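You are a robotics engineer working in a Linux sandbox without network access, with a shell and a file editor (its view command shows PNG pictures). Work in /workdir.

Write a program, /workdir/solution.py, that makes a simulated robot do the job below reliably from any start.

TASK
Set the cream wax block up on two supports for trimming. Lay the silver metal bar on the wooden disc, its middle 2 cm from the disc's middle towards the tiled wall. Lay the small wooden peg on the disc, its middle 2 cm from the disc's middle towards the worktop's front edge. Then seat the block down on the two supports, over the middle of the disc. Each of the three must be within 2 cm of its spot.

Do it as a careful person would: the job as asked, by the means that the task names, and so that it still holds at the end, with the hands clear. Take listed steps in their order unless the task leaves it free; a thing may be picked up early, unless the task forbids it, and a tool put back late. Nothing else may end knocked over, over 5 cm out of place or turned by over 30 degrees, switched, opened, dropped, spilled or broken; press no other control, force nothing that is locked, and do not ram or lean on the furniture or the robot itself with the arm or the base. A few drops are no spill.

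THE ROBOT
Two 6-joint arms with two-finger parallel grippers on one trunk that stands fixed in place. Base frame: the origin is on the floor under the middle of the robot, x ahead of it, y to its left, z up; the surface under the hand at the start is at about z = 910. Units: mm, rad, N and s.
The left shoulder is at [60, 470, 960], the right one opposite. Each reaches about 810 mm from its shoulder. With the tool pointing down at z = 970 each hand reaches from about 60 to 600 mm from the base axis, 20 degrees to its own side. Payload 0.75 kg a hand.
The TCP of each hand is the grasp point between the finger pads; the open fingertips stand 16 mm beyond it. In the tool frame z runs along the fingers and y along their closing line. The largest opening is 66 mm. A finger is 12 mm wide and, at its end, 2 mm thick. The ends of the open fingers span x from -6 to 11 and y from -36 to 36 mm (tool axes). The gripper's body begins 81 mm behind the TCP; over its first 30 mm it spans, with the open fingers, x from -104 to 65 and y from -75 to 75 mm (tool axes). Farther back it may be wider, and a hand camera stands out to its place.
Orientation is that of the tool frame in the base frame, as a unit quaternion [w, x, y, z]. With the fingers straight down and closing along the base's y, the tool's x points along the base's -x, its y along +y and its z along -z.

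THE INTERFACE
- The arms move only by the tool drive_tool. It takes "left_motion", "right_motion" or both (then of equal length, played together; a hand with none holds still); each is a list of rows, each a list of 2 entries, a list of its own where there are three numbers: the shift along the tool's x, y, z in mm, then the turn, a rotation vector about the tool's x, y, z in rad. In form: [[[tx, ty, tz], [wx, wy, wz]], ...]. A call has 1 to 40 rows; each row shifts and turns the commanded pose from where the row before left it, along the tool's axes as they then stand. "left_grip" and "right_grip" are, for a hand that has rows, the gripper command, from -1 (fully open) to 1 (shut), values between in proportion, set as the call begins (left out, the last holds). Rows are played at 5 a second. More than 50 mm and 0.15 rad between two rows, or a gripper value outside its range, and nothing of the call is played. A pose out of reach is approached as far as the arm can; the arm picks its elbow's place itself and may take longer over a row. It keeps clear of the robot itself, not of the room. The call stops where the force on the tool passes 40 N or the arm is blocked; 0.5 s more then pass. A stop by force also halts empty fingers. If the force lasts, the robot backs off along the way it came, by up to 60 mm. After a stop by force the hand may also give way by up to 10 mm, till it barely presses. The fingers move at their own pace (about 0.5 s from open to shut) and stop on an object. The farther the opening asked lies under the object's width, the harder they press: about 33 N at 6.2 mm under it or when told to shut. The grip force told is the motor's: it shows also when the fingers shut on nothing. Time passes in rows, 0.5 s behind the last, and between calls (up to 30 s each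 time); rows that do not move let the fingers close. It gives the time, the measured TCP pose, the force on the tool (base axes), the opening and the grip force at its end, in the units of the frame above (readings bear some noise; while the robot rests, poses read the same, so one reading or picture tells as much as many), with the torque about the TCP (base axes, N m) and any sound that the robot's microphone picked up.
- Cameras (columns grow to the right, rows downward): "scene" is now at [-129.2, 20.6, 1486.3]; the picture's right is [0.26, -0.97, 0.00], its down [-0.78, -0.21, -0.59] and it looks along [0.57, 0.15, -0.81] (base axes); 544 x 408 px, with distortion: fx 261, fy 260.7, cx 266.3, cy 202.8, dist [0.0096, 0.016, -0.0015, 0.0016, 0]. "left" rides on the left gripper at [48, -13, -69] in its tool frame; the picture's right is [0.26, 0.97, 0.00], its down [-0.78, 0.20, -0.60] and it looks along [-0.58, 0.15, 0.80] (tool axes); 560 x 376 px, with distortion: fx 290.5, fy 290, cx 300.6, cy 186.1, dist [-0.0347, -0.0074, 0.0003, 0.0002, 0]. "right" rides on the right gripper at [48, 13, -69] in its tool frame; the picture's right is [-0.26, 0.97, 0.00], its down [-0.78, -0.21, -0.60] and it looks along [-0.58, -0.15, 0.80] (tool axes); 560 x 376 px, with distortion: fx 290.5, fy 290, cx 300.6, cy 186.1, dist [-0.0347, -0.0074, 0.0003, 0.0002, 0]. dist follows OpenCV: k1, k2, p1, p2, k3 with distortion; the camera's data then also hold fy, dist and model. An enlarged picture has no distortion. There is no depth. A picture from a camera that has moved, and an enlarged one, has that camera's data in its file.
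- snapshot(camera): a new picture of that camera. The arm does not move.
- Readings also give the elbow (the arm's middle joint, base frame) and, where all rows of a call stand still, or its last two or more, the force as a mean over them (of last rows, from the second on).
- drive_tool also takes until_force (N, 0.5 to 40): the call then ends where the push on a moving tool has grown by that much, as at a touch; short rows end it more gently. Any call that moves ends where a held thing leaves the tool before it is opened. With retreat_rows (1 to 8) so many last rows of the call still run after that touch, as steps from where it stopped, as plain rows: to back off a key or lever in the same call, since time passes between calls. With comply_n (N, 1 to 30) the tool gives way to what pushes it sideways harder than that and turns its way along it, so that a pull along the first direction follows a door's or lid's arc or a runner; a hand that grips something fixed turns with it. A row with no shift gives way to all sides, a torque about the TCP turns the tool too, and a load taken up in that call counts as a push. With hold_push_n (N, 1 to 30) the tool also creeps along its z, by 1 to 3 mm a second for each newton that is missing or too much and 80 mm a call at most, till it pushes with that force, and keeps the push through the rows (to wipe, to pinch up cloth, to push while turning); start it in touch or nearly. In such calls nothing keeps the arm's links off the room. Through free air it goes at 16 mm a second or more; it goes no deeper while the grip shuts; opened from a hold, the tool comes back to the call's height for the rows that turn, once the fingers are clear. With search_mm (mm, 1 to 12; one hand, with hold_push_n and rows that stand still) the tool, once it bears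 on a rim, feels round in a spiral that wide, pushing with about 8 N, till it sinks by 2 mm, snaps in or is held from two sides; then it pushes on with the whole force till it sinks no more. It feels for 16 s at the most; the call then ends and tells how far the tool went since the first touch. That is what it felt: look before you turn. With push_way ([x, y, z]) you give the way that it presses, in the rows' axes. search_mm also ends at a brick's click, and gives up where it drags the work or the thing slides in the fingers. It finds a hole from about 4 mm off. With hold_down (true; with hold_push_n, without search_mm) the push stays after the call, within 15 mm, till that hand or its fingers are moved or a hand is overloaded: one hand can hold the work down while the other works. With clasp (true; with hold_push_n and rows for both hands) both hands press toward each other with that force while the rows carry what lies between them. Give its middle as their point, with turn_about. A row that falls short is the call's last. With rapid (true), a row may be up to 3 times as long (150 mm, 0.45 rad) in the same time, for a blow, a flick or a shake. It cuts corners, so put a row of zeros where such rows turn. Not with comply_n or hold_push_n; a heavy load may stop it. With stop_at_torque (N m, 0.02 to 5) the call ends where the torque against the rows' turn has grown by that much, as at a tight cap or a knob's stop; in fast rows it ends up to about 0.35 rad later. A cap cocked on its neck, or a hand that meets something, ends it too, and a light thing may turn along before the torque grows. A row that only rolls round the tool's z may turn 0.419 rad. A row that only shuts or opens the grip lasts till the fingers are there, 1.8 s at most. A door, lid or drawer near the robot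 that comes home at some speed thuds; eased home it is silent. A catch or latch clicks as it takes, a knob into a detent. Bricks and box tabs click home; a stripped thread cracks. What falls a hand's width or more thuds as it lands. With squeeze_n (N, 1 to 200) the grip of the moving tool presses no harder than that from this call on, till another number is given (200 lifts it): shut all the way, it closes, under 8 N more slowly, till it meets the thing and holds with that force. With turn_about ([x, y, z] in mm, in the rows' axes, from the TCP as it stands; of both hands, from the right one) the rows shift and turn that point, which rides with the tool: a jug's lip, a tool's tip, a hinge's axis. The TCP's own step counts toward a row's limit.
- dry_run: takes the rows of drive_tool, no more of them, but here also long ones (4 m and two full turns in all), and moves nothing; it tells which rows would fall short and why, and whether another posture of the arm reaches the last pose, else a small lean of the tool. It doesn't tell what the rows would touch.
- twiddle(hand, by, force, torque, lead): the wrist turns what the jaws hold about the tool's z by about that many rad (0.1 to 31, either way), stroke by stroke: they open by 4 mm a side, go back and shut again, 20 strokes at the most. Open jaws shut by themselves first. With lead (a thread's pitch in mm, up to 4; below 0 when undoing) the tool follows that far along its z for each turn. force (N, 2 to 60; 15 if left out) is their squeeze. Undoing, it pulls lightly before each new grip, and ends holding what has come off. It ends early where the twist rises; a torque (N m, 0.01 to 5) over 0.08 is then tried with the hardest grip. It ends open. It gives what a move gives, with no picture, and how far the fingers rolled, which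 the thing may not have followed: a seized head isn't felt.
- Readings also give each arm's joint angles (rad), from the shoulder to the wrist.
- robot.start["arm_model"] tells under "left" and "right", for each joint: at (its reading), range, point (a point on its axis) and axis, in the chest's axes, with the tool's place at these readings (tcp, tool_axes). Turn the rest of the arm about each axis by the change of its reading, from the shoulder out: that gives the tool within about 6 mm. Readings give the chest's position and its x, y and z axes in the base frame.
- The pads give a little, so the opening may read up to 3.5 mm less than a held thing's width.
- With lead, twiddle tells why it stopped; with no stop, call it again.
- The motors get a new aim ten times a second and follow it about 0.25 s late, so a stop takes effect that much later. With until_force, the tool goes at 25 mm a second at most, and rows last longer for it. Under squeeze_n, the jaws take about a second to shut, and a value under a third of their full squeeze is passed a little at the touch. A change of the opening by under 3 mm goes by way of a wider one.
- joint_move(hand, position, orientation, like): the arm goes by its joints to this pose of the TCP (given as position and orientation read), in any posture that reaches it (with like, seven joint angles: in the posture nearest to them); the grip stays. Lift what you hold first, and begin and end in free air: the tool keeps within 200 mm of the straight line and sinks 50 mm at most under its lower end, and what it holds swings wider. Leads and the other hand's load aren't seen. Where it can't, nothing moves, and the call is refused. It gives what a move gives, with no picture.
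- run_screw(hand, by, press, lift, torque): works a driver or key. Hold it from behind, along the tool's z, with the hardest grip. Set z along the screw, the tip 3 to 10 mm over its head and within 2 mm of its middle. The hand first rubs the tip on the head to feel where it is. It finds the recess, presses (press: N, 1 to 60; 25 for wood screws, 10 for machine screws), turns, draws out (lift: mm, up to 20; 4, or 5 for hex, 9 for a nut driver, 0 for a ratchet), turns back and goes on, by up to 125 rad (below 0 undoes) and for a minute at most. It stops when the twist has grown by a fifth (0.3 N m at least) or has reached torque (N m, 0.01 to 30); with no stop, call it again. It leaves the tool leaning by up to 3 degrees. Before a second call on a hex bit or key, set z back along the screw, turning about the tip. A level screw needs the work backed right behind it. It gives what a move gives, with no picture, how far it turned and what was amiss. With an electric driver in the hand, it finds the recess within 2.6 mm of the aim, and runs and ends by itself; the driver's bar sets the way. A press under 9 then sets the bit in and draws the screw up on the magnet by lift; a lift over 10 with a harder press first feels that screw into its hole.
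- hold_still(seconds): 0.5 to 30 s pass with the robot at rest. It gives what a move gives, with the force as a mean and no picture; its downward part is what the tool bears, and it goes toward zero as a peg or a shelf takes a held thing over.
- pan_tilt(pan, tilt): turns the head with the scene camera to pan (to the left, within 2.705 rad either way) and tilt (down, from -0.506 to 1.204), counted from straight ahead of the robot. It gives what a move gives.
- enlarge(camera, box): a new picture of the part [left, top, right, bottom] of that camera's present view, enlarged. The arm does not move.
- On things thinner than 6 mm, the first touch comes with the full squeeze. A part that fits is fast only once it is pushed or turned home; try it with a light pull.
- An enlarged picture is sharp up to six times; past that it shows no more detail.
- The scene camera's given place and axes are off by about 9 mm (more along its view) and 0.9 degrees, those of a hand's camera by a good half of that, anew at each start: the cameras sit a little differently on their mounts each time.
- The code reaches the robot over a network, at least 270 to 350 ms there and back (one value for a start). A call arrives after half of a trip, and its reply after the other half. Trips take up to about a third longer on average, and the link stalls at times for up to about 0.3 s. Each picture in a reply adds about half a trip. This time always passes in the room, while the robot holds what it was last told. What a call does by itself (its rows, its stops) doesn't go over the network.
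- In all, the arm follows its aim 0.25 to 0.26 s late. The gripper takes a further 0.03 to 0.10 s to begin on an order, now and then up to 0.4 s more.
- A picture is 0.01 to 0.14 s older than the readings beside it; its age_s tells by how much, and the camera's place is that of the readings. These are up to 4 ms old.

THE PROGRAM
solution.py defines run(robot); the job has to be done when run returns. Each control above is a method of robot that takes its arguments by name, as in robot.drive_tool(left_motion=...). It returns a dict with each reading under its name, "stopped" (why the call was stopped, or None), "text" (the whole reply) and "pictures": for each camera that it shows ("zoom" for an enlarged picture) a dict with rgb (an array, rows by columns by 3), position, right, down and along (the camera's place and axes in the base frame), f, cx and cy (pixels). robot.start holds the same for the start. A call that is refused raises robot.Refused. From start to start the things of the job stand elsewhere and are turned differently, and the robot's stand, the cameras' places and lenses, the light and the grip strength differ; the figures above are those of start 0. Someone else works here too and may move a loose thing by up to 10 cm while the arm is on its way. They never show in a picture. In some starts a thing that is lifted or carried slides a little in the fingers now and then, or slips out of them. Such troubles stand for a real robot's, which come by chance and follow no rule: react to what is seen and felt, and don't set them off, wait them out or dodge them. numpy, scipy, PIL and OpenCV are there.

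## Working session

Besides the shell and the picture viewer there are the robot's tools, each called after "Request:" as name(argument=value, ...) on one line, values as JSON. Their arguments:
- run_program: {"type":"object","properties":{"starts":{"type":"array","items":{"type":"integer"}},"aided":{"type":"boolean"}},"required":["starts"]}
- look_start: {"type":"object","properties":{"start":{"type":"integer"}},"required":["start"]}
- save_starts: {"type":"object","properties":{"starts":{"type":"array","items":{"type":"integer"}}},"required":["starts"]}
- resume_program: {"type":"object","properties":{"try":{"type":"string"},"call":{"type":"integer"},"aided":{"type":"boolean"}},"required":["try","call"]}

Start 0 reads:
time_s: 0.0
left_position: [292.8, 299.9, 1172.0]
left_orientation: [-0.003, 0.0, 1.0, 0.003]
left_contact_force: [-0.1, 0.5, 0.0]
left_ft_torque: [-0.04, 0.01, -0.05]
left_width: 65.9
left_grip_force: 0.1
left_joint angles: [0.632, -0.164, 0.0, 1.375, -0.002, 1.941, 0.63]
left_elbow: [67.9, 463.8, 1266.3]
right_position: [289.3, -21.2, 1087.6]
right_orientation: [-0.005, -0.002, 1.0, -0.006]
right_contact_force: [2.5, 5.6, 2.7]
right_ft_torque: [-0.16, 0.09, 0.03]
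right_width: 65.9
right_grip_force: 0.1
right_joint angles: [1.098, 0.71, 0.0, 0.38, 0.003, 2.066, 1.094]
right_elbow: [170.1, -256.0, 1148.8]
chest position: [-0.0, -0.0, 960.0]
chest axes: [[1.0, 0.0, 0.0], [0.0, 1.0, 0.0], [0.0, 0.0, 1.0]]
head pan, tilt: [0.26, 0.944]
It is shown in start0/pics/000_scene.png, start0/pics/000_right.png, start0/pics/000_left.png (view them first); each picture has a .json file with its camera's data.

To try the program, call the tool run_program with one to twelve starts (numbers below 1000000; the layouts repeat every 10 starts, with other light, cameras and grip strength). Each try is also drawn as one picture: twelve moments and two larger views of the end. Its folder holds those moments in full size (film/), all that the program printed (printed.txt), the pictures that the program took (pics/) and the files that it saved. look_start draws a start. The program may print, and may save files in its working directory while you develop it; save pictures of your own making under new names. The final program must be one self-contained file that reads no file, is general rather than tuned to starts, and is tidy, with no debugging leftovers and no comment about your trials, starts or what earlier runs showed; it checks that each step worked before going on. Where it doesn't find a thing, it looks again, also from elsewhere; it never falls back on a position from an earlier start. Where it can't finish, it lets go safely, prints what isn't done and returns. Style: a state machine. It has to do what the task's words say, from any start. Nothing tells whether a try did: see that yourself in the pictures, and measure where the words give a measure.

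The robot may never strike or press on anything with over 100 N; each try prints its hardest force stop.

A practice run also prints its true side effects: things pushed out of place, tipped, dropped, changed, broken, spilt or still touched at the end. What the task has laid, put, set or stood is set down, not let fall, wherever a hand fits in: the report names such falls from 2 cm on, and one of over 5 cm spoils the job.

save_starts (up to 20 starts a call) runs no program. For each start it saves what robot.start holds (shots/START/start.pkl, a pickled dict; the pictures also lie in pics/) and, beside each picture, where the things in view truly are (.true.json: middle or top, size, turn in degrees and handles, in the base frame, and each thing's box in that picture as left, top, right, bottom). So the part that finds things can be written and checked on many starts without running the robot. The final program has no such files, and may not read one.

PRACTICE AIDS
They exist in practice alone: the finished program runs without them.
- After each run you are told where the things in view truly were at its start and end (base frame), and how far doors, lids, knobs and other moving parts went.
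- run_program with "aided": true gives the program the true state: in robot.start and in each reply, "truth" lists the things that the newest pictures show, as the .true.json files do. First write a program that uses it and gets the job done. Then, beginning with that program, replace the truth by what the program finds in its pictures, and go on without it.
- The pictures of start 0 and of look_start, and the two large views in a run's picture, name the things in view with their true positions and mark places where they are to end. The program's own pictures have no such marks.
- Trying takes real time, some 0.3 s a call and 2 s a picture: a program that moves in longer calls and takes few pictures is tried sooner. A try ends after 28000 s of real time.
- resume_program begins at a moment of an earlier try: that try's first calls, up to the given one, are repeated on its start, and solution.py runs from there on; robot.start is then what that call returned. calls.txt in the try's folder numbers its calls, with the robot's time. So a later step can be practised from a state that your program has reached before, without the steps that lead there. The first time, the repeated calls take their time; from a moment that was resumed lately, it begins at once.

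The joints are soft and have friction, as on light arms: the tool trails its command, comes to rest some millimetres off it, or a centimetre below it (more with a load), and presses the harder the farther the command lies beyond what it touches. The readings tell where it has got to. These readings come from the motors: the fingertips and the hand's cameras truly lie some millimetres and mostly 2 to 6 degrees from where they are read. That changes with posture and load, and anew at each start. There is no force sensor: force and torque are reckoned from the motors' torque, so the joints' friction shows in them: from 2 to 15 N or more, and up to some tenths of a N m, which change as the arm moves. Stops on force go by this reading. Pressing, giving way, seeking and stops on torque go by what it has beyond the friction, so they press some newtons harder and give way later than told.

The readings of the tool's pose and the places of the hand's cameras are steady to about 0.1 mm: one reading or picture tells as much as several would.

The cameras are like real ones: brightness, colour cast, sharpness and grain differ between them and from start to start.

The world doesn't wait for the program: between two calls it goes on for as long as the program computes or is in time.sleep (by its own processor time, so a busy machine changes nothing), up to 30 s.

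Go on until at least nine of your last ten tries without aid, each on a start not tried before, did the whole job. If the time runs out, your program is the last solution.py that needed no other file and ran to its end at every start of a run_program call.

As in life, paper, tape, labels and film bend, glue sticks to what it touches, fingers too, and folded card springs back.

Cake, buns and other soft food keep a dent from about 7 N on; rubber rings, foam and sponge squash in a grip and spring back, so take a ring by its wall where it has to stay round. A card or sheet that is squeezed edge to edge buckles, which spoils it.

```bash
cd /workdir; ls -laR . | head -50; cat start0/pics/*.json; nproc; python3 -c "import cv2,scipy,numpy;print(cv2.__version__,scipy.__version__,numpy.__version__)"; pip list 2>/dev/null
```

```text
.:
total 16
drwxr-xr-x  4 agent agent 4096 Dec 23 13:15 .
drwxr-xr-x 22 root  root  4096 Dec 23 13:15 ..
drwxr-xr-x  2 agent agent 4096 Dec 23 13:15 pics
drwxr-xr-x  3 agent agent 4096 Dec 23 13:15 start0

./pics:
total 8
drwxr-xr-x 2 agent agent 4096 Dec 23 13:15 .
drwxr-xr-x 4 agent agent 4096 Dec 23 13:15 ..

./start0:
total 12
drwxr-xr-x 3 agent agent 4096 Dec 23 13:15 .
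drwxr-xr-x 4 agent agent 4096 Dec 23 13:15 ..
drwxr-xr-x 2 agent agent 4096 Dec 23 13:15 pics

./start0/pics:
total 936
drwxr-xr-x 2 agent agent   4096 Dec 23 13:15 .
drwxr-xr-x 3 agent agent   4096 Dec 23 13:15 ..
-rw-r--r-- 1 agent agent    273 Jan  1  1970 000_left.json
-rw-r--r-- 1 agent agent 283524 Jan  1  1970 000_left.png
-rw-r--r-- 1 agent agent    276 Jan  1  1970 000_right.json
-rw-r--r-- 1 agent agent 292445 Jan  1  1970 000_right.png
-rw-r--r-- 1 agent agent    272 Jan  1  1970 000_scene.json
-rw-r--r-- 1 agent agent 352528 Jan  1  1970 000_scene.png
{"position": [244.6, 285.7, 1241.8], "right": [-0.2562, 0.9666, 0.0089], "down": [0.779, 0.201, 0.5939], "along": [0.5723, 0.1591, -0.8045], "f": 290.5, "cx": 300.6, "cy": 186.1, "fy": 290.0, "dist": [-0.0347, -0.0074, 0.0003, 0.0002, 0], "model": "radial", "age_s": 0.029}{"position": [242.5, -6.5, 1156.7], "right": [0.2527, 0.9675, -0.0129], "down": [0.7813, -0.1962, 0.5926], "along": [0.5707, -0.1597, -0.8054], "f": 290.5, "cx": 300.6, "cy": 186.1, "fy": 290.0, "dist": [-0.0347, -0.0074, 0.0003, 0.0002, 0], "model": "radial", "age_s": 0.038}{"position": [-129.2, 20.6, 1486.3], "right": [0.2566, -0.9665, 0.0], "down": [-0.7833, -0.208, -0.5858], "along": [0.5662, 0.1503, -0.8105], "f": 261.0, "cx": 266.3, "cy": 202.8, "fy": 260.7, "dist": [0.0096, 0.016, -0.0015, 0.0016, 0], "model": "radial", "age_s": 0.034}2
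4.12.0 1.16.1 2.3.5
```

View /workdir/start0/pics/000_scene.png

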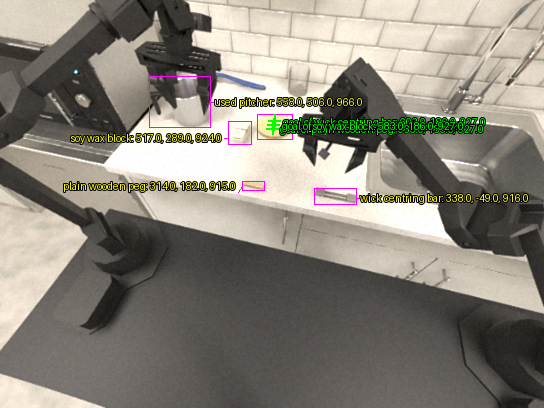

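View /workdir/start0/pics/000_right.png

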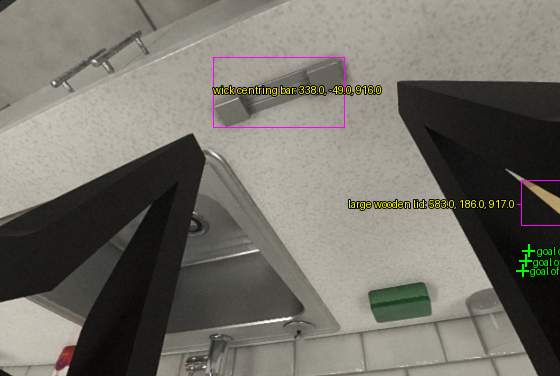

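View /workdir/start0/pics/000_left.png

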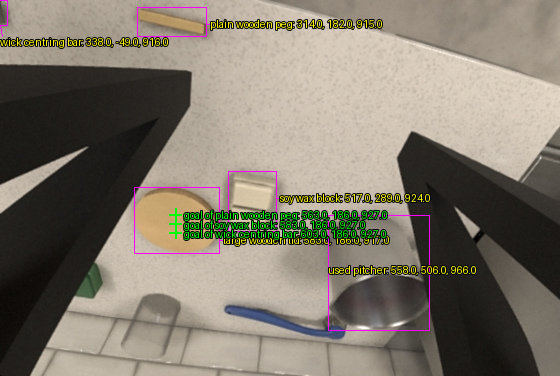

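Request:
save_starts(starts=[0,1,2,3,4,5,6,7,8,9,10,11,12,13,14,15,16,17,18,19])

```text
shots/0: start.pkl, pics/000_scene.true.json, pics/000_right.true.json, pics/000_left.true.json
shots/1: start.pkl, pics/000_scene.true.json, pics/000_right.true.json, pics/000_left.true.json
shots/2: start.pkl, pics/000_scene.true.json, pics/000_right.true.json, pics/000_left.true.json
shots/3: start.pkl, pics/000_scene.true.json, pics/000_right.true.json, pics/000_left.true.json
shots/4: start.pkl, pics/000_scene.true.json, pics/000_right.true.json, pics/000_left.true.json
shots/5: start.pkl, pics/000_scene.true.json, pics/000_right.true.json, pics/000_left.true.json
shots/6: start.pkl, pics/000_scene.true.json, pics/000_right.true.json, pics/000_left.true.json
shots/7: start.pkl, pics/000_scene.true.json, pics/000_right.true.json, pics/000_left.true.json
shots/8: start.pkl, pics/000_scene.true.json, pics/000_right.true.json, pics/000_left.true.json
shots/9: start.pkl, pics/000_scene.true.json, pics/000_right.true.json, pics/000_left.true.json
shots/10: start.pkl, pics/000_scene.true.json, pics/000_right.true.json, pics/000_left.true.json
shots/11: start.pkl, pics/000_scene.true.json, pics/000_right.true.json, pics/000_left.true.json
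shots/12: start.pkl, pics/000_scene.true.json, pics/000_right.true.json, pics/000_left.true.json
shots/13: start.pkl, pics/000_scene.true.json, pics/000_right.true.json, pics/000_left.true.json
shots/14: start.pkl, pics/000_scene.true.json, pics/000_right.true.json, pics/000_left.true.json
shots/15: start.pkl, pics/000_scene.true.json, pics/000_right.true.json, pics/000_left.true.json
shots/16: start.pkl, pics/000_scene.true.json, pics/000_right.true.json, pics/000_left.true.json
shots/17: start.pkl, pics/000_scene.true.json, pics/000_right.true.json, pics/000_left.true.json
shots/18: start.pkl, pics/000_scene.true.json, pics/000_right.true.json, pics/000_left.true.json
shots/19: start.pkl, pics/000_scene.true.json, pics/000_right.true.json, pics/000_left.true.json
```

```bash
cd /workdir; ls shots/0 shots/0/pics; cat shots/0/pics/000_scene.true.json; echo; python3 -c "
import pickle,numpy as np
s=pickle.load(open('shots/0/start.pkl','rb'))
for k,v in s.items():
    if k=='pictures':
        for c,p in v.items(): print(c,{a:(b if a!='rgb' else b.shape) for a,b in p.items()})
    else: print(repr(k),v)
"
```

```text
shots/0:
pics
start.pkl

shots/0/pics:
000_left.json
000_left.png
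000_left.true.json
000_right.json
000_right.png
000_right.true.json
000_scene.json
000_scene.png
000_scene.true.json
{"time_s": 0.0, "things": [{"name": "wick centring bar", "centre": [338.0, -49.0, 916.0], "size": [110.0, 22.0, 12.0], "yaw": 90.0, "tilt": 0, "foot_top_z": [910.0, 922.0], "box": [314, 188, 356, 204]}, {"name": "large wooden lid", "centre": [583.0, 186.0, 917.0], "size": [120.0, 120.0, 14.0], "yaw": 90.0, "tilt": 0, "foot_top_z": [910.0, 924.0], "box": [257, 114, 292, 139]}, {"name": "plain wooden peg", "centre": [314.0, 182.0, 915.0], "size": [10.0, 64.0, 10.0], "yaw": 180.0, "tilt": 0, "foot_top_z": [910.0, 920.0], "box": [242, 181, 264, 190]}, {"name": "soy wax block", "centre": [517.0, 289.0, 924.0], "size": [80.0, 56.0, 28.0], "yaw": 180.0, "tilt": 0, "foot_top_z": [910.0, 938.0], "box": [228, 121, 251, 144]}, {"name": "used pitcher", "centre": [558.0, 506.0, 966.0], "size": [182.0, 124.0, 112.0], "yaw": 110.0, "tilt": 0, "foot_top_z": [910.0, 1022.0], "handles": [[529.0, 585.0, 972.0]], "box": [149, 76, 210, 127]}]}
'stopped' None
'text' time_s: 0.0
left_position: [292.8, 299.9, 1172.0]
left_orientation: [-0.003, 0.0, 1.0, 0.003]
left_contact_force: [-0.1, 0.5, 0.0]
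left_ft_torque: [-0.04, 0.01, -0.05]
left_width: 65.9
left_grip_force: 0.1
left_joint angles: [0.632, -0.164, 0.0, 1.375, -0.002, 1.941, 0.63]
left_elbow: [67.9, 463.8, 1266.3]
right_position: [289.3, -21.2, 1087.6]
right_orientation: [-0.005, -0.002, 1.0, -0.006]
right_contact_force: [2.5, 5.6, 2.7]
right_ft_torque: [-0.16, 0.09, 0.03]
right_width: 65.9
right_grip_force: 0.1
right_joint angles: [1.098, 0.71, 0.0, 0.38, 0.003, 2.066, 1.094]
right_elbow: [170.1, -256.0, 1148.8]
chest position: [-0.0, -0.0, 960.0]
chest axes: [[1.0, 0.0, 0.0], [0.0, 1.0, 0.0], [0.0, 0.0, 1.0]]
head pan, tilt: [0.26, 0.944]
'time_s' 0.0
'left_position' [292.8, 299.9, 1172.0]
'left_orientation' [-0.003, 0.0, 1.0, 0.003]
'left_contact_force' [-0.1, 0.5, 0.0]
'left_ft_torque' [-0.04, 0.01, -0.05]
'left_width' 65.9
'left_grip_force' 0.1
'left_joint angles' [0.632, -0.164, 0.0, 1.375, -0.002, 1.941, 0.63]
'left_elbow' [67.9, 463.8, 1266.3]
'right_position' [289.3, -21.2, 1087.6]
'right_orientation' [-0.005, -0.002, 1.0, -0.006]
'right_contact_force' [2.5, 5.6, 2.7]
'right_ft_torque' [-0.16, 0.09, 0.03]
'right_width' 65.9
'right_grip_force' 0.1
'right_joint angles' [1.098, 0.71, 0.0, 0.38, 0.003, 2.066, 1.094]
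'right_elbow' [170.1, -256.0, 1148.8]
'chest position' [-0.0, -0.0, 960.0]
'chest axes' [[1.0, 0.0, 0.0], [0.0, 1.0, 0.0], [0.0, 0.0, 1.0]]
'head pan, tilt' [0.26, 0.944]
scene {'position': array([-129.2,   20.6, 1486.3]), 'right': array([ 0.2566, -0.9665,  0.    ]), 'down': array([-0.7833, -0.208 , -0.5858]), 'along': array([ 0.5662,  0.1503, -0.8105]), 'f': 261.0, 'cx': 266.3, 'cy': 202.8, 'fy': 260.7, 'dist': array([ 0.0096,  0.016 , -0.0015,  0.0016,  0.    ]), 'model': 'radial', 'age_s': 0.034, 'rgb': (408, 544, 3)}
right {'position': array([ 242.5,   -6.5, 1156.7]), 'right': array([ 0.2527,  0.9675, -0.0129]), 'down': array([ 0.7813, -0.1962,  0.5926]), 'along': array([ 0.5707, -0.1597, -0.8054]), 'f': 290.5, 'cx': 300.6, 'cy': 186.1, 'fy': 290.0, 'dist': array([-0.0347, -0.0074,  0.0003,  0.0002,  0.    ]), 'model': 'radial', 'age_s': 0.038, 'rgb': (376, 560, 3)}
left {'position': array([ 244.6,  285.7, 1241.8]), 'right': array([-0.2562,  0.9666,  0.0089]), 'down': array([0.779 , 0.201 , 0.5939]), 'along': array([ 0.5723,  0.1591, -0.8045]), 'f': 290.5, 'cx': 300.6, 'cy': 186.1, 'fy': 290.0, 'dist': array([-0.0347, -0.0074,  0.0003,  0.0002,  0.    ]), 'model': 'radial', 'age_s': 0.029, 'rgb': (376, 560, 3)}
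'arm_model' {'left': {'at': [0.63233, -0.16493, 0.0, 1.37497, -0.00192, 1.94116, 0.63041], 'range': [[-3.05433, 3.05433], [-1.81514, 1.22173], [0.0, 0.0], [0.03491, 3.10669], [-3.05433, 3.05433], [-1.8326, 2.19911], [-3.05433, 3.05433]], 'point': [[60.0, 470.0, -48.0], [60.0, 470.0, 0.0], [60.0, 470.0, 0.0], [67.7, 464.4, 305.7], [218.6, 353.8, 376.3], [294.1, 298.5, 411.6], [293.4, 299.2, 306.9]], 'axis': [[0.0, 0.0, -1.0], [0.5911, 0.8066, 0.0], [0.0, 0.0, 0.0], [0.5911, 0.8066, 0.0], [-0.7547, 0.553, -0.353], [0.5905, 0.807, 0.0017], [0.0068, -0.0071, 1.0]], 'slides': [False, False, False, False, False, False, False], 'tcp': [292.8, 299.9, 211.9], 'tool_axes': [[-1.0, 0.0006, 0.006], [0.0006, 1.0, 0.0071], [-0.006, 0.0071, -1.0]]}, 'right': {'at': [1.09729, 0.71017, 0.0, 0.38048, 0.00297, 2.06577, 1.09519], 'range': [[-3.05433, 3.05433], [-1.81514, 1.22173], [0.0, 0.0], [0.03491, 3.10669], [-3.05433, 3.05433], [-1.8326, 2.19911], [-3.05433, 3.05433]], 'point': [[60.0, -470.0, -48.1], [60.0, -470.0, 0.0], [60.0, -470.0, 0.0], [169.8, -255.7, 188.6], [250.7, -97.9, 281.0], [291.1, -18.9, 327.2], [290.2, -20.2, 222.5]], 'axis': [[0.0, 0.0, 1.0], [-0.89, 0.4561, 0.0], [0.0, 0.0, 0.0], [-0.89, 0.4561, 0.0], [0.4045, 0.7893, 0.4619], [-0.8906, 0.4549, 0.0026], [-0.009, -0.012, -0.9999]], 'slides': [False, False, False, False, False, False, False], 'tcp': [289.4, -21.3, 127.5], 'tool_axes': [[-1.0, -0.0026, 0.0083], [-0.0027, 0.9999, -0.012], [-0.0082, -0.012, -0.9999]]}}
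```

```bash
cd /workdir; python3 -c "
import pickle,numpy as np,cv2,json
ims=[]
for i in range(10):
    s=pickle.load(open(f'shots/{i}/start.pkl','rb'))
    im=s['pictures']['scene']['rgb'][:,:,::-1].copy()
    cv2.putText(im,str(i),(10,390),0,1,(0,0,255),2)
    ims.append(im)
cv2.imwrite('pics/m1.png',np.vstack([np.hstack(ims[0:3]),np.hstack(ims[3:6])]))
cv2.imwrite('pics/m2.png',np.vstack([np.hstack(ims[6:8]),np.hstack(ims[8:10])]))
"
```

```text
(no output)
```

View /workdir/pics/m1.png

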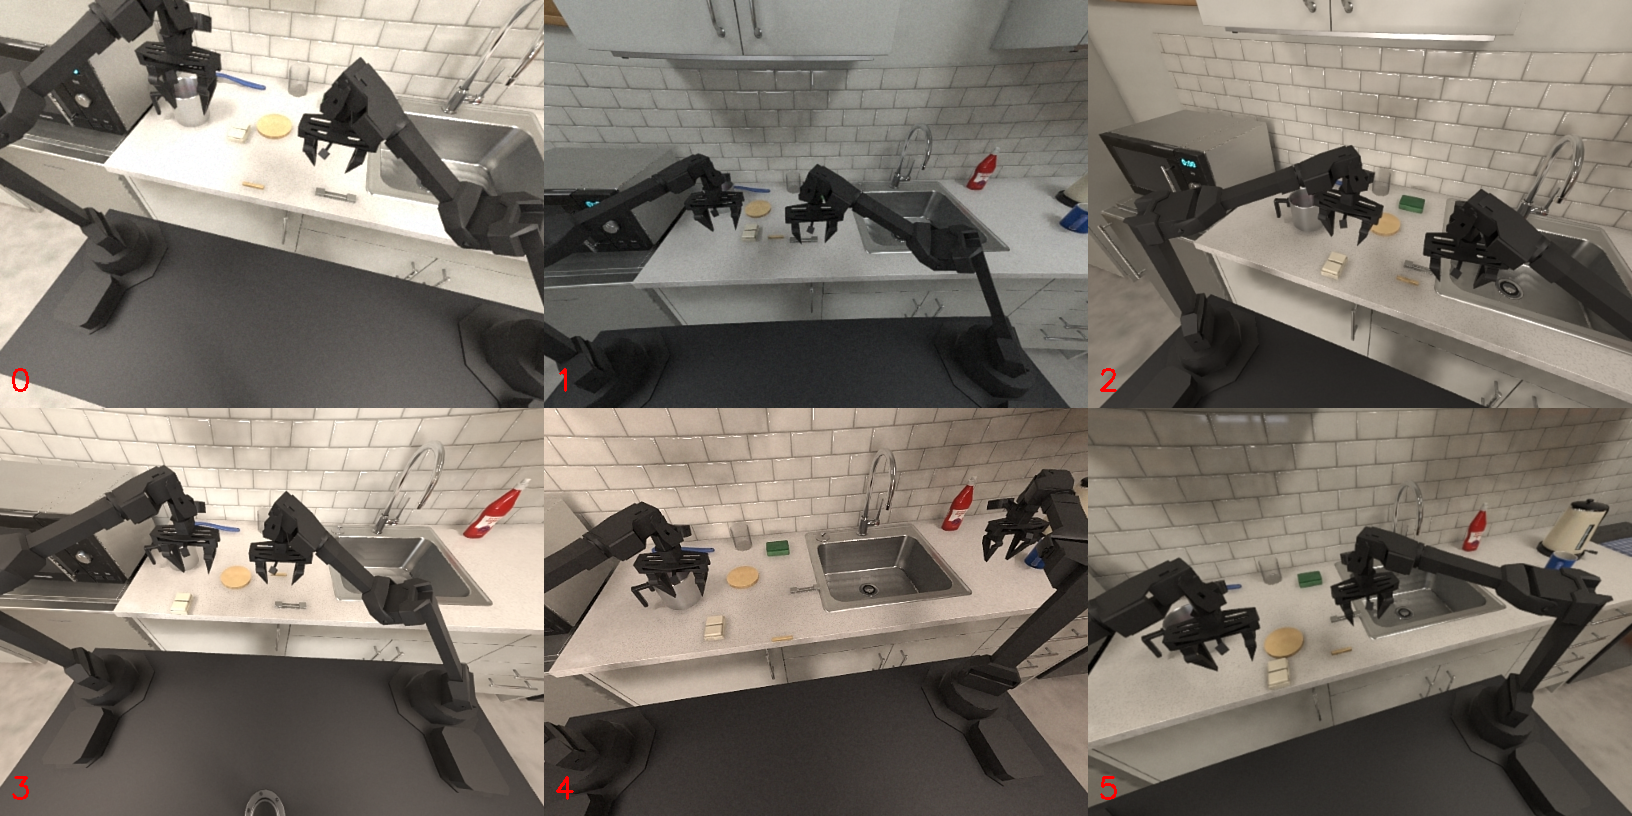

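View /workdir/pics/m2.png

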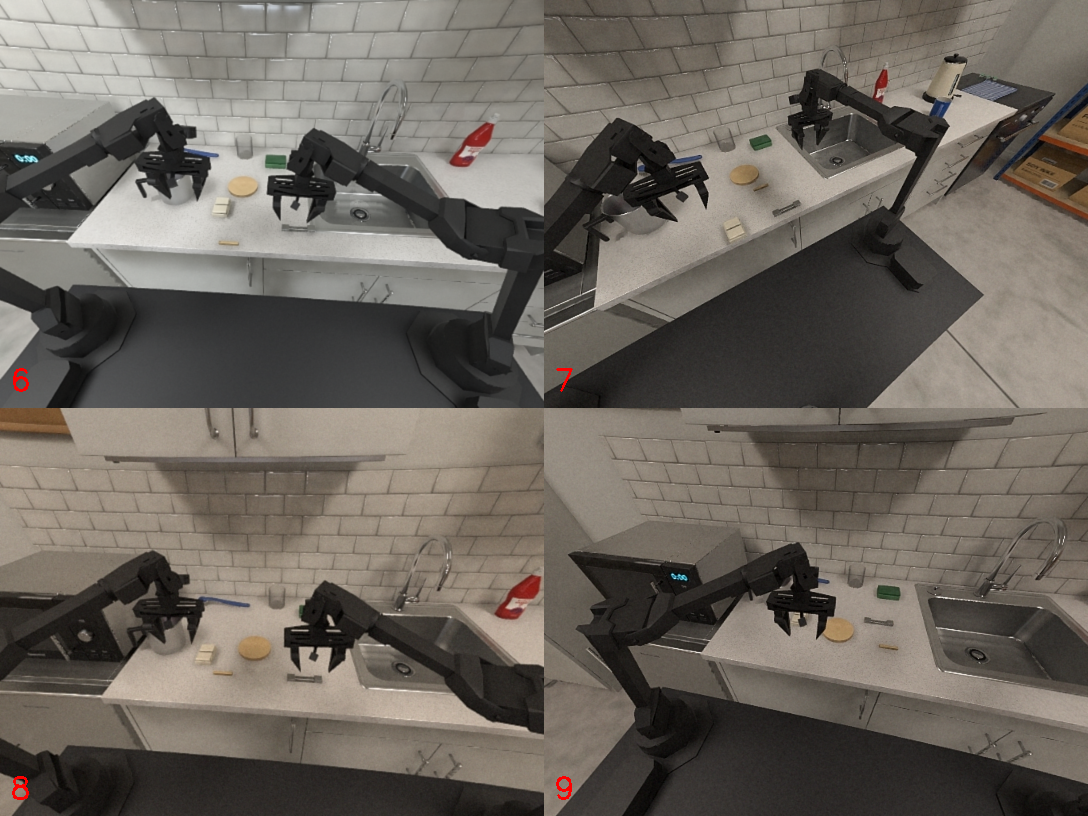

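```bash
cd /workdir; python3 -c "
import pickle,numpy as np,cv2,json
for i in range(20):
    s=pickle.load(open(f'shots/{i}/start.pkl','rb'))
    T={}
    for c in ['scene','left','right']:
        for t in json.load(open(f'shots/{i}/pics/000_{c}.true.json'))['things']: T[t['name']]=t
    p=s['pictures']['scene']
    print(i,'head',s['head pan, tilt'],p['position'],p['f'],p['rgb'].shape,s['pictures']['left']['f'],s['pictures']['left']['rgb'].shape,'chest',s['chest position'],'L',s['left_position'],s['left_orientation'],'R',s['right_position'], s['arm_model']['left']['point'][1])
    for n,t in sorted(T.items()): print('    ',n,t['centre'],t['size'],t['yaw'],t['foot_top_z'])
"
```

```text
0 head [0.26, 0.944] [-129.2   20.6 1486.3] 261.0 (408, 544, 3) 290.5 (376, 560, 3) chest [-0.0, -0.0, 960.0] L [292.8, 299.9, 1172.0] [-0.003, 0.0, 1.0, 0.003] R [289.3, -21.2, 1087.6] [60.0, 470.0, 0.0]
     large wooden lid [583.0, 186.0, 917.0] [120.0, 120.0, 14.0] 90.0 [910.0, 924.0]
     plain wooden peg [314.0, 182.0, 915.0] [10.0, 64.0, 10.0] 180.0 [910.0, 920.0]
     soy wax block [517.0, 289.0, 924.0] [80.0, 56.0, 28.0] 180.0 [910.0, 938.0]
     used pitcher [558.0, 506.0, 966.0] [182.0, 124.0, 112.0] 110.0 [910.0, 1022.0]
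     wick centring bar [338.0, -49.0, 916.0] [110.0, 22.0, 12.0] 90.0 [910.0, 922.0]
1 head [-0.04, 0.642] [-109.8   -4.  1513.4] 206.4 (408, 544, 3) 290.5 (376, 560, 3) chest [0.1, -0.1, 959.9] L [345.6, 236.4, 1089.6] [-0.004, 0.0, 1.0, 0.004] R [288.3, -34.9, 1088.0] [60.0, 470.0, 0.0]
     large wooden lid [646.0, 212.0, 917.0] [120.0, 120.0, 14.0] 90.0 [910.0, 924.0]
     plain wooden peg [461.0, 110.0, 915.0] [10.0, 64.0, 10.0] 180.0 [910.0, 920.0]
     soy wax block [483.0, 214.0, 924.0] [80.0, 56.0, 28.0] 180.0 [910.0, 938.0]
     used pitcher [671.0, 406.0, 966.0] [182.0, 124.0, 112.0] 110.0 [910.0, 1022.0]
     wick centring bar [443.0, -1.0, 916.0] [110.0, 22.0, 12.0] 90.0 [910.0, 922.0]
2 head [0.358, 0.623] [-115.1   34.3 1515.3] 255.3 (408, 544, 3) 290.5 (376, 560, 3) chest [-0.0, 0.0, 960.1] L [293.1, 199.7, 1114.0] [-0.003, -0.001, 1.0, 0.003] R [283.8, -59.8, 1088.8] [60.0, 470.0, 0.0]
     large wooden lid [599.0, 175.0, 917.0] [120.0, 120.0, 14.0] 90.0 [910.0, 924.0]
     plain wooden peg [380.0, 45.0, 915.0] [10.0, 64.0, 10.0] 180.0 [910.0, 920.0]
     soy wax block [351.0, 262.0, 924.0] [80.0, 56.0, 28.0] 180.0 [910.0, 938.0]
     used pitcher [509.0, 465.0, 966.0] [182.0, 124.0, 112.0] 110.0 [910.0, 1022.0]
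     wick centring bar [440.0, 11.0, 918.0] [110.0, 22.0, 12.0] 90.0 [910.0, 925.0]
3 head [0.045, 0.918] [-124.8    3.7 1488.5] 203.5 (408, 544, 3) 290.5 (376, 560, 3) chest [-0.0, 0.0, 960.1] L [289.0, 204.9, 1117.3] [-0.004, 0.0, 1.0, 0.003] R [289.3, -21.6, 1087.1] [60.0, 470.0, 0.0]
     large wooden lid [466.0, 148.0, 917.0] [120.0, 120.0, 14.0] 90.0 [910.0, 924.0]
     plain wooden peg [492.0, -21.0, 915.0] [10.0, 64.0, 10.0] -180.0 [910.0, 920.0]
     soy wax block [318.0, 317.0, 924.0] [80.0, 56.0, 28.0] -180.0 [910.0, 938.0]
     used pitcher [541.0, 406.0, 966.0] [182.0, 124.0, 112.0] 110.0 [910.0, 1022.0]
     wick centring bar [335.0, -64.0, 916.0] [110.0, 22.0, 12.0] 90.0 [910.0, 922.0]
4 head [-0.155, 0.852] [-118.7  -13.8 1490.8] 235.8 (408, 544, 3) 290.5 (376, 560, 3) chest [0.3, 0.0, 960.0] L [344.0, 239.1, 1090.1] [-0.003, 0.001, 1.0, 0.003] R [371.5, -660.5, 1073.3] [60.0, 470.0, 0.0]
     large wooden lid [593.0, 144.0, 917.0] [120.0, 120.0, 14.0] 90.0 [910.0, 924.0]
     mug [478.0, -980.0, 957.0] [116.0, 78.0, 95.0] 120.0 [910.0, 1005.0]
     plain wooden peg [284.0, 17.0, 915.0] [10.0, 64.0, 10.0] 180.0 [910.0, 920.0]
     soy wax block [354.0, 221.0, 924.0] [80.0, 56.0, 28.0] -180.0 [910.0, 938.0]
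     used pitcher [509.0, 375.0, 966.0] [182.0, 124.0, 112.0] 110.0 [910.0, 1022.0]
     wick centring bar [489.0, -83.0, 918.0] [110.0, 22.0, 12.0] 90.0 [910.0, 925.0]
5 head [-0.312, 0.737] [-118.5  -28.6 1504.5] 238.8 (408, 544, 3) 290.5 (376, 560, 3) chest [-0.1, 0.1, 960.0] L [264.3, 120.7, 1088.8] [-0.003, 0.0, 1.0, 0.006] R [301.5, -186.1, 1089.5] [60.0, 470.0, 0.0]
     large wooden lid [438.0, 33.0, 917.0] [120.0, 120.0, 14.0] 90.0 [910.0, 924.0]
     plain wooden peg [352.0, -131.0, 915.0] [10.0, 64.0, 10.0] 180.0 [910.0, 920.0]
     soy wax block [323.0, 57.0, 924.0] [80.0, 56.0, 28.0] 180.0 [910.0, 938.0]
     used pitcher [509.0, 298.0, 966.0] [182.0, 124.0, 112.0] 110.0 [910.0, 1022.0]
     wick centring bar [495.0, -185.0, 918.0] [110.0, 22.0, 12.0] 90.0 [910.0, 925.0]
6 head [0.056, 0.778] [-116.4    5.  1500.6] 223.9 (408, 544, 3) 290.5 (376, 560, 3) chest [0.0, 0.2, 960.0] L [280.7, 217.0, 1137.7] [-0.003, 0.0, 1.0, 0.004] R [283.1, -64.7, 1088.4] [60.0, 470.0, 0.0]
     large wooden lid [579.0, 127.0, 917.0] [120.0, 120.0, 14.0] 90.0 [910.0, 924.0]
     plain wooden peg [302.0, 135.0, 915.0] [10.0, 64.0, 10.0] 180.0 [910.0, 920.0]
     soy wax block [452.0, 187.0, 924.0] [80.0, 56.0, 28.0] 180.0 [910.0, 938.0]
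     used pitcher [509.0, 401.0, 966.0] [182.0, 124.0, 112.0] 110.0 [910.0, 1022.0]
     wick centring bar [375.0, -88.0, 918.0] [110.0, 22.0, 12.0] 90.0 [910.0, 925.0]
7 head [-0.565, 0.869] [-134.9  -45.8 1492.6] 203.5 (408, 544, 3) 290.5 (376, 560, 3) chest [0.1, -0.1, 959.9] L [286.6, 46.1, 1108.3] [-0.003, 0.001, 1.0, 0.007] R [406.2, -376.2, 1089.6] [60.0, 470.0, 0.0]
     large wooden lid [572.0, -151.0, 917.0] [120.0, 120.0, 14.0] 90.0 [910.0, 924.0]
     plain wooden peg [466.0, -182.0, 915.0] [10.0, 64.0, 10.0] 180.0 [910.0, 920.0]
     soy wax block [317.0, -27.0, 924.0] [80.0, 56.0, 28.0] -180.0 [910.0, 938.0]Traceback (most recent call last):
  File "<string>", line 10, in <module>
    for n,t in sorted(T.items()): print('    ',n,t['centre'],t['size'],t['yaw'],t['foot_top_z'])
                                                             ~^^^^^^^^
KeyError: 'size'
```

Request:
look_start(start=7)

```text
time_s: 0.0
left_position: [286.6, 46.1, 1108.3]
left_orientation: [-0.003, 0.001, 1.0, 0.007]
left_contact_force: [-0.6, 0.0, -0.9]
left_ft_torque: [-0.03, -0.04, 0.0]
left_width: 66.0
left_grip_force: 0.0
left_joint angles: [1.08, 0.572, 0.0, 0.559, 0.0, 2.028, 1.079]
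left_elbow: [160.0, 283.1, 1179.9]
right_position: [406.2, -376.2, 1089.6]
right_orientation: [-0.005, -0.001, 1.0, -0.003]
right_contact_force: [-0.2, -0.1, -0.8]
right_ft_torque: [-0.01, 0.05, 0.02]
right_width: 66.0
right_grip_force: 0.2
right_joint angles: [0.265, 0.009, 0.0, 1.461, -0.002, 1.682, 0.264]
right_elbow: [120.0, -454.0, 1259.0]
chest position: [0.1, -0.1, 959.9]
chest axes: [[1.0, 0.0, 0.0], [0.0, 1.0, 0.0], [0.0, 0.0, 1.0]]
head pan, tilt: [-0.565, 0.869]
pictures: runs/002_start7/pics/000_scene.png, runs/002_start7/pics/000_right.png, runs/002_start7/pics/000_left.png
```

```bash
cd /workdir; python3 -c "
import pickle,numpy as np,cv2,json
for i in range(7,20):
    s=pickle.load(open(f'shots/{i}/start.pkl','rb'))
    T={}
    for c in ['scene','left','right']:
        for t in json.load(open(f'shots/{i}/pics/000_{c}.true.json'))['things']: T[t['name']]=t
    p=s['pictures']['scene']
    print(i,'head',s['head pan, tilt'],p['position'],p['f'],s['pictures']['left']['f'],'L',s['left_position'],'R',s['right_position'])
    print('   ',[(n.split()[-1],t.get('centre'),t.get('yaw')) for n,t in sorted(T.items())])
"
```

```text
7 head [-0.565, 0.869] [-134.9  -45.8 1492.6] 203.5 290.5 L [286.6, 46.1, 1108.3] R [406.2, -376.2, 1089.6]
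    [('lid', [572.0, -151.0, 917.0], 90.0), ('peg', [466.0, -182.0, 915.0], 180.0), ('block', [317.0, -27.0, 924.0], -180.0), ('sponge', [750.0, -300.0, 926.0], None), ('pitcher', [509.0, 239.0, 966.0], 110.0), ('bar', [314.0, -221.0, 916.0], 90.0)]
8 head [0.106, 0.606] [-108.8   10.4 1517.1] 236.4 290.5 L [311.8, 279.4, 1133.5] R [283.2, -61.8, 1088.1]
    [('lid', [516.0, 117.0, 917.0], 90.0), ('dial', [441.0, 672.0, 1007.0], None), ('peg', [391.0, 207.0, 915.0], 180.0), ('block', [464.0, 283.0, 924.0], 180.0), ('pitcher', [509.0, 469.0, 966.0], 110.0), ('bar', [390.0, -58.0, 916.0], 90.0)]
9 head [0.216, 0.703] [-114.7   20.3 1507.6] 216.6 290.5 L [261.4, 126.4, 1121.3] R [336.9, -708.8, 1076.1]
    [('lid', [482.0, 48.0, 917.0], 90.0), ('peg', [434.0, -135.0, 915.0], 180.0), ('block', [515.0, 203.0, 924.0], 180.0), ('pitcher', [606.0, 356.0, 966.0], 110.0), ('bar', [558.0, -105.0, 916.0], 90.0)]
10 head [0.002, 0.899] [-1.235e+02  1.000e-01  1.490e+03] 274.3 290.5 L [416.2, 433.1, 1090.1] R [289.6, -18.9, 1087.3]
    [('brush', [798.0, 400.0, 930.0], 90.0), ('lid', [583.0, 186.0, 917.0], 90.0), ('button', [450.0, 750.0, 899.0], None), ('button', [450.0, 794.0, 899.0], None), ('peg', [314.0, 182.0, 915.0], 180.0), ('block', [517.0, 289.0, 924.0], 180.0), ('pitcher', [558.0, 506.0, 966.0], 110.0), ('bar', [338.0, -49.0, 916.0], 90.0)]
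11 head [0.255, 0.763] [-118.4   23.  1502.1] 222.4 290.5 L [399.0, 309.1, 1089.5] R [289.4, -24.5, 1088.2]
    [('brush', [798.0, 300.0, 930.0], 90.0), ('lid', [646.0, 212.0, 917.0], 90.0), ('button', [450.0, 650.0, 899.0], None), ('button', [450.0, 694.0, 899.0], None), ('dial', [441.0, 672.0, 1007.0], None), ('peg', [461.0, 110.0, 915.0], 180.0), ('block', [483.0, 214.0, 924.0], 180.0), ('pitcher', [671.0, 406.0, 966.0], 110.0), ('bar', [443.0, -1.0, 916.0], 90.0)]
12 head [0.311, 0.791] [-121.2   27.5 1499.6] 201.7 290.5 L [303.3, 288.6, 1090.5] R [285.1, -53.0, 1088.8]
    [('lid', [599.0, 175.0, 917.0], 90.0), ('peg', [380.0, 45.0, 915.0], 180.0), ('block', [351.0, 262.0, 924.0], 180.0), ('pitcher', [509.0, 465.0, 966.0], 110.0), ('bar', [440.0, 11.0, 918.0], 90.0)]
13 head [0.133, 0.96] [-128.2   10.4 1485.1] 211.9 290.5 L [325.5, 262.6, 1089.9] R [285.0, -53.3, 1109.5]
    [('lid', [466.0, 148.0, 917.0], 90.0), ('button', [450.0, 650.0, 899.0], None), ('dial', [441.0, 672.0, 1007.0], None), ('peg', [492.0, -21.0, 915.0], 180.0), ('block', [318.0, 317.0, 924.0], 180.0), ('pitcher', [542.0, 406.0, 966.0], 110.0), ('bar', [335.0, -64.0, 916.0], 90.0)]
14 head [0.325, 0.827] [-123.6   28.1 1496.3] 255.4 290.5 L [374.0, 304.9, 1089.9] R [286.0, -47.1, 1088.3]
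    [('lid', [593.0, 144.0, 917.0], 90.0), ('peg', [284.0, 17.0, 915.0], 180.0), ('block', [354.0, 221.0, 924.0], -180.0), ('pitcher', [509.0, 375.0, 966.0], 110.0), ('bar', [489.0, -83.0, 918.0], 90.0)]
15 head [-0.058, 0.677] [-111.4   -5.5 1510.1] 271.7 290.5 L [281.4, 71.9, 1088.4] R [311.0, -735.1, 1076.5]
    [('lid', [438.0, 33.0, 917.0], 90.0), ('mug', [478.0, -1080.0, 957.0], 120.0), ('peg', [352.0, -131.0, 915.0], 180.0), ('block', [323.0, 57.0, 924.0], 180.0), ('pitcher', [509.0, 298.0, 966.0], 110.0), ('bar', [495.0, -185.0, 918.0], 90.0)]
16 head [0.11, 0.661] [-111.1   10.6 1511.5] 268.5 290.5 L [334.3, 252.1, 1089.4] R [282.5, -66.3, 1088.5]
    [('lid', [579.0, 127.0, 917.0], 90.0), ('peg', [302.0, 135.0, 915.0], -180.0), ('block', [452.0, 187.0, 924.0], -180.0), ('pitcher', [508.0, 401.0, 966.0], 110.0), ('bar', [375.0, -88.0, 918.0], 90.0)]
17 head [-0.068, 0.672] [-111.2   -6.5 1510.6] 274.7 290.5 L [396.3, 470.8, 1085.5] R [408.9, -426.6, 1089.7]
    [('lid', [572.0, -151.0, 917.0], 90.0), ('door', [466.0, 716.0, 1001.0], None), ('button', [450.0, 450.0, 899.0], None), ('button', [450.0, 494.0, 899.0], None), ('dial', [441.0, 472.0, 1007.0], None), ('turntable', [646.0, 708.0, 898.0], None), ('peg', [466.0, -182.0, 915.0], 180.0), ('block', [317.0, -27.0, 924.0], -180.0), ('sponge', [750.0, -300.0, 926.0], None), ('spout', [750.0, -700.0, 1182.0], None), ('pitcher', [509.0, 239.0, 966.0], 110.0), ('bar', [314.0, -221.0, 916.0], 90.0)]
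18 head [0.222, 0.78] [-118.6   20.  1500.4] 211.6 290.5 L [315.1, 275.3, 1090.4] R [288.9, -28.7, 1087.4]
    [('lid', [516.0, 117.0, 917.0], 90.0), ('button', [450.0, 650.0, 899.0], None), ('dial', [441.0, 672.0, 1007.0], None), ('peg', [391.0, 207.0, 915.0], 180.0), ('block', [464.0, 283.0, 924.0], 180.0), ('pitcher', [509.0, 469.0, 966.0], 110.0), ('bar', [390.0, -58.0, 916.0], 90.0)]
19 head [0.283, 0.949] [-130.1   22.3 1485.9] 209.7 290.5 L [271.1, 103.7, 1112.2] R [264.3, -645.6, 1124.9]
    [('lid', [482.0, 48.0, 917.0], 90.0), ('peg', [434.0, -135.0, 915.0], -180.0), ('block', [515.0, 203.0, 924.0], -180.0), ('pitcher', [606.0, 356.0, 966.0], 110.0), ('bar', [558.0, -105.0, 916.0], 90.0)]
```

View /workdir/runs/002_start7/pics/000_scene.png

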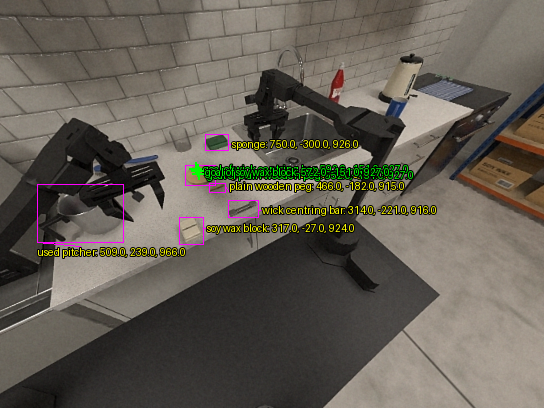

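```bash
cd /workdir; mkdir -p dev; cat > dev/kin0.py <<'E'
import pickle,numpy as np,json
from scipy.spatial.transform import Rotation as Ro
np.set_printoptions(precision=3,suppress=True,linewidth=150)
for st in (0,7):
  s=pickle.load(open(f'shots/{st}/start.pkl','rb'))
  for h in ('left','right'):
    m=s['arm_model'][h]
    P=np.array(m['point']);A=np.array(m['axis']);tcp=np.array(m['tcp']);R=np.array(m['tool_axes']).T
    q=np.zeros(7)
    for i in range(7):
        if np.linalg.norm(A[i])<.5: continue
        r=Ro.from_rotvec(A[i]/np.linalg.norm(A[i])*(q[i]-m['at'][i])).as_matrix()
        for j in range(i+1,7):
            P[j]=P[i]+r@(P[j]-P[i]);A[j]=r@A[j]
        tcp=P[i]+r@(tcp-P[i]);R=r@R
    print(st,h);print(np.hstack([P,A]));print(tcp);print(R)
E
python3 dev/kin0.py
```

```text
0 left
[[ 60.    470.    -48.      0.      0.     -1.   ]
 [ 60.    470.      0.      0.      1.      0.   ]
 [ 60.    470.      0.      0.      0.      0.   ]
 [119.583 470.029 299.988   0.      1.     -0.   ]
 [119.567 470.016 499.957   0.     -0.     -1.   ]
 [119.573 470.039 599.979   0.      1.     -0.   ]
 [119.546 470.02  704.684  -0.     -0.     -1.   ]]
[119.507 470.054 799.689]
[[ 1.     0.001 -0.001]
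 [-0.001  1.     0.   ]
 [ 0.001 -0.     1.   ]]
0 right
[[  60.    -470.     -48.1      0.       0.       1.   ]
 [  60.    -470.       0.       0.       1.       0.   ]
 [  60.    -470.       0.       0.       0.       0.   ]
 [ 119.62  -469.984  299.993    0.       1.      -0.   ]
 [ 119.578 -470.012  499.952    0.      -0.       1.   ]
 [ 119.588 -469.936  599.99     0.       1.       0.   ]
 [ 119.603 -470.     704.702   -0.      -0.       1.   ]]
[ 119.543 -469.965  799.711]
[[ 1.    -0.001 -0.001]
 [ 0.001  1.    -0.   ]
 [ 0.001  0.     1.   ]]
7 left
[[ 60.    470.    -48.1     0.      0.     -1.   ]
 [ 60.    470.      0.      0.      1.      0.   ]
 [ 60.    470.      0.      0.      0.      0.   ]
 [119.491 469.981 300.01    0.      1.     -0.   ]
 [119.511 470.019 500.034   0.     -0.     -1.   ]
 [119.53  469.97  600.064  -0.      1.     -0.   ]
 [119.485 470.027 704.876   0.     -0.     -1.   ]]
[119.49  470.051 799.887]
[[ 1.     0.001 -0.001]
 [-0.001  1.     0.   ]
 [ 0.001 -0.     1.   ]]
7 right
[[  60.    -470.     -48.       0.       0.       1.   ]
 [  60.    -470.       0.       0.       1.       0.   ]
 [  60.    -470.       0.       0.       0.       0.   ]
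 [ 119.525 -469.985  299.963    0.       1.      -0.   ]
 [ 119.533 -470.022  499.972    0.      -0.       1.   ]
 [ 119.489 -469.993  599.994    0.       1.      -0.   ]
 [ 119.433 -469.97   704.8     -0.       0.       1.   ]]
[ 119.382 -469.984  799.805]
[[ 1.    -0.001 -0.001]
 [ 0.001  1.     0.   ]
 [ 0.001 -0.     1.   ]]
```

```bash
cd /workdir; cat > solution.py <<'E'
import numpy as np, pickle, time
from scipy.spatial.transform import Rotation as Ro
np.set_printoptions(precision=2,suppress=True,linewidth=150)
def q2R(q): return Ro.from_quat([q[1],q[2],q[3],q[0]]).as_matrix()
def R2q(R):
    q=Ro.from_matrix(R).as_quat(); return [float(q[3]),float(q[0]),float(q[1]),float(q[2])]
DOWN=np.diag([-1.,1,-1])
def run(robot):
    log=[]
    st={'r':robot.start}
    def call(name,**k):
        t=time.time()
        r=getattr(robot,name)(**k)
        log.append((name,k,r))
        if 'left_position' in r: st['r']=r
        print(name,'real',round(time.time()-t,1),'t',r.get('time_s'),r.get('stopped'),list(r.get('pictures',{})))
        return r
    def pose(h): return np.array(st['r'][h+'_position']),q2R(st['r'][h+'_orientation'])
    def go(h,p,R,step=30,**k):
        p0,R0=pose(h)
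        w=Ro.from_matrix(R0.T@R).as_rotvec()
        n=int(max(1,np.ceil(np.linalg.norm(p-p0)/step),np.ceil(np.linalg.norm(w)/.12)))
        rows=[];Rc=R0
        for i in range(n):
            rows.append([(Rc.T@(p-p0)/n).tolist(),(w/n).tolist()]);Rc=Rc@Ro.from_rotvec(w/n).as_matrix()
        r=call('drive_tool',**{h+'_motion':rows},**k)
        p1,R1=pose(h)
        print('  err',p1-p,np.degrees(Ro.from_matrix(R1@R.T).as_rotvec()),r[h+'_contact_force'])
        return r
    T={t['name'].split()[-1]:t for t in robot.start['truth']}
    print(robot.start['truth'][0])
    print([m for m in dir(robot) if not m.startswith('_')])
    r=go('left',np.array([300,400,1150.]),DOWN)
    print(r['text'])
    r=go('right',np.array([300,-400,1150.]),DOWN)
    r=call('pan_tilt',pan=0.1,tilt=0.8)
    print(r['text'])
    r=call('snapshot',camera='scene')
    print(r['text'])
    r=call('enlarge',camera='scene',box=[180,140,360,275])
    print(r['text'], {k:(v if k!='rgb' else v.shape) for k,v in r['pictures']['zoom'].items()})
    c=np.array(T['block']['centre'])
    go('left',c+[-10,0,150],DOWN); call('snapshot',camera='left')
    go('left',c+[0,0,70],DOWN); call('snapshot',camera='left')
    r=call('drive_tool',left_motion=[[[0,0,0],[0,0,0]]]);print(r['left_position'])
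    r=call('drive_tool',left_motion=[[[0,0,0],[0,0,0]]]);print(r['left_position'])
    r=call('enlarge',camera='scene',box=[180,140,271,208])
    go('left',c+[0,0,150],DOWN)
    c=np.array(T['peg']['centre'])
    Rz=Ro.from_euler('z',-90,degrees=True).as_matrix()@DOWN
    go('left',c+[0,0,150],Rz); call('snapshot',camera='left')
    go('left',c+[0,0,60],Rz); call('snapshot',camera='left')
    go('left',c+[0,0,150],Rz)
    r=call('joint_move',hand='left',position=[300,400,1150.],orientation=R2q(DOWN));print(r['text'])
    c=np.array(T['bar']['centre'])
    Rz=Ro.from_euler('z',90,degrees=True).as_matrix()@DOWN
    go('right',c+[0,0,150],Rz); call('snapshot',camera='right')
    go('right',c+[0,0,60],Rz); call('snapshot',camera='right')
    r=call('dry_run',right_motion=[[[0,500,0],[0,0,0]]]);print(r)
    pickle.dump(log,open('log.pkl','wb'))
E
```

```text
(no output)
```

Request:
run_program(starts=[0], aided=true)

```text
start 0: the program ran to its end; ended at 34 s after 24 calls; force stops 0; side effects: none; picture: runs/003_start0/film.png
truly, at the start (base frame, mm): wick centring bar middle [338.0, -49.0, 916.0], turned 90.0 degrees; large wooden lid middle [583.0, 186.0, 917.0], turned 90.0 degrees; plain wooden peg middle [314.0, 182.0, 915.0], turned 180.0 degrees; soy wax block middle [517.0, 289.0, 924.0], turned 180.0 degrees; used pitcher middle [558.0, 506.0, 966.0], turned 110.0 degrees
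truly, at the end (base frame, mm): wick centring bar middle [338.0, -49.0, 916.0], turned 90.0 degrees; large wooden lid middle [583.0, 186.0, 917.0], turned 90.0 degrees; plain wooden peg middle [314.0, 182.0, 915.0], turned 180.0 degrees; soy wax block middle [517.0, 289.0, 924.0], turned 180.0 degrees; used pitcher middle [558.0, 506.0, 966.0], turned 110.0 degrees; sponge middle [750.0, 0.0, 926.0]; microwave time dial middle [441.0, 772.0, 1007.0], turned to -0.0 degrees (shut 0.0, open 330.0)
truly, parts that move: microwave time dial turns from 0 (shut) to 330 (open) degrees: -0 at the start, -0 to -0 on the way, -0 at the end; tap spout turns from 0 (shut) to 60 (open) degrees: 0 at the start, 0 to 0 on the way, 0 at the end
 1.597, 0.0, 1.855, 0.272]
left_elbow: [30.9, 478.9, 1263.9]
right_position: [300.5, -400.8, 1147.4]
right_orientation: [-0.004, 0.002, 1.0, 0.003]
right_contact_force: [3.7, 2.0, 0.8]
right_ft_torque: [-0.01, -0.09, -0.05]
right_width: 65.9
right_grip_force: 0.0
right_joint angles: [0.272, -0.316, 0.0, 1.604, 0.01, 1.861, 0.279]
right_elbow: [24.9, -479.9, 1263.9]
chest position: [-0.0, -0.0, 960.0]
chest axes: [[1.0, 0.0, 0.0], [0.0, 1.0, 0.0], [0.0, 0.0, 1.0]]
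head pan, tilt: [0.101, 0.798]
drive_tool real 5.6 t 31.0 None []
  err [-1.3 -2.1  2.7] [-0.08 -0.57 -0.16] [-13.6, -21.2, -12.5]
snapshot real 1.7 t None None ['right']
drive_tool real 2.8 t 33.3 None []
  err [  0.2   2.4 -14.6] [-1.62  0.65  0.16] [12.7, 19.0, 2.8]
snapshot real 2.1 t None None ['right']
dry_run real 1.0 t None None []
{'stopped': None, 'text': "right hand would fall short: row 1 (row 1: the arm would meet the robot's body; short by 42.0 mm and 0.0 rad; no clear posture reaches the last pose from here; it does with the tool turned by [0.192, 0.192, 0.0] rad about the base axes)", 'right hand would fall short': "row 1 (row 1: the arm would meet the robot's body; short by 42.0 mm and 0.0 rad; no clear posture reaches the last pose from here; it does with the tool turned by [0.192, 0.192, 0.0] rad about the base axes)", 'truth': [{'name': 'wick centring bar', 'centre': [338.0, -49.0, 916.0], 'size': [110.0, 22.0, 12.0], 'yaw': 90.0, 'tilt': 0, 'foot_top_z': [910.0, 922.0]}, {'name': 'large wooden lid', 'centre': [583.0, 186.0, 917.0], 'size': [120.0, 120.0, 14.0], 'yaw': 90.0, 'tilt': 0, 'foot_top_z': [910.0, 924.0]}, {'name': 'plain wooden peg', 'centre': [314.0, 182.0, 915.0], 'size': [10.0, 64.0, 10.0], 'yaw': 180.0, 'tilt': 0, 'foot_top_z': [910.0, 920.0]}, {'name': 'soy wax block', 'centre': [517.0, 289.0, 924.0], 'size': [80.0, 56.0, 28.0], 'yaw': 180.0, 'tilt': 0, 'foot_top_z': [910.0, 938.0]}, {'name': 'used pitcher', 'centre': [558.0, 506.0, 966.0], 'size': [182.0, 124.0, 112.0], 'yaw': 110.0, 'tilt': 0, 'foot_top_z': [910.0, 1022.0], 'handles': [[529.0, 585.0, 972.0]]}, {'name': 'sponge', 'centre': [750.0, 0.0, 926.0], 'corners': [[720.0, 45.0, 913.0], [720.0, -45.0, 913.0], [780.0, -45.0, 913.0], [780.0, 45.0, 939.0]], 'top_z': 942.0}, {'name':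 'microwave time dial', 'centre': [441.0, 772.0, 1007.0], 'handles': [[438.0, 772.0, 1007.0]], 'moves': 'turns', 'axis': [1.0, 0.0, 0.0], 'pivot': [452.0, 772.0, 1007.0], 'now': -0.0, 'shut_open': [0.0, 330.0]}], 'pictures': {}}
```

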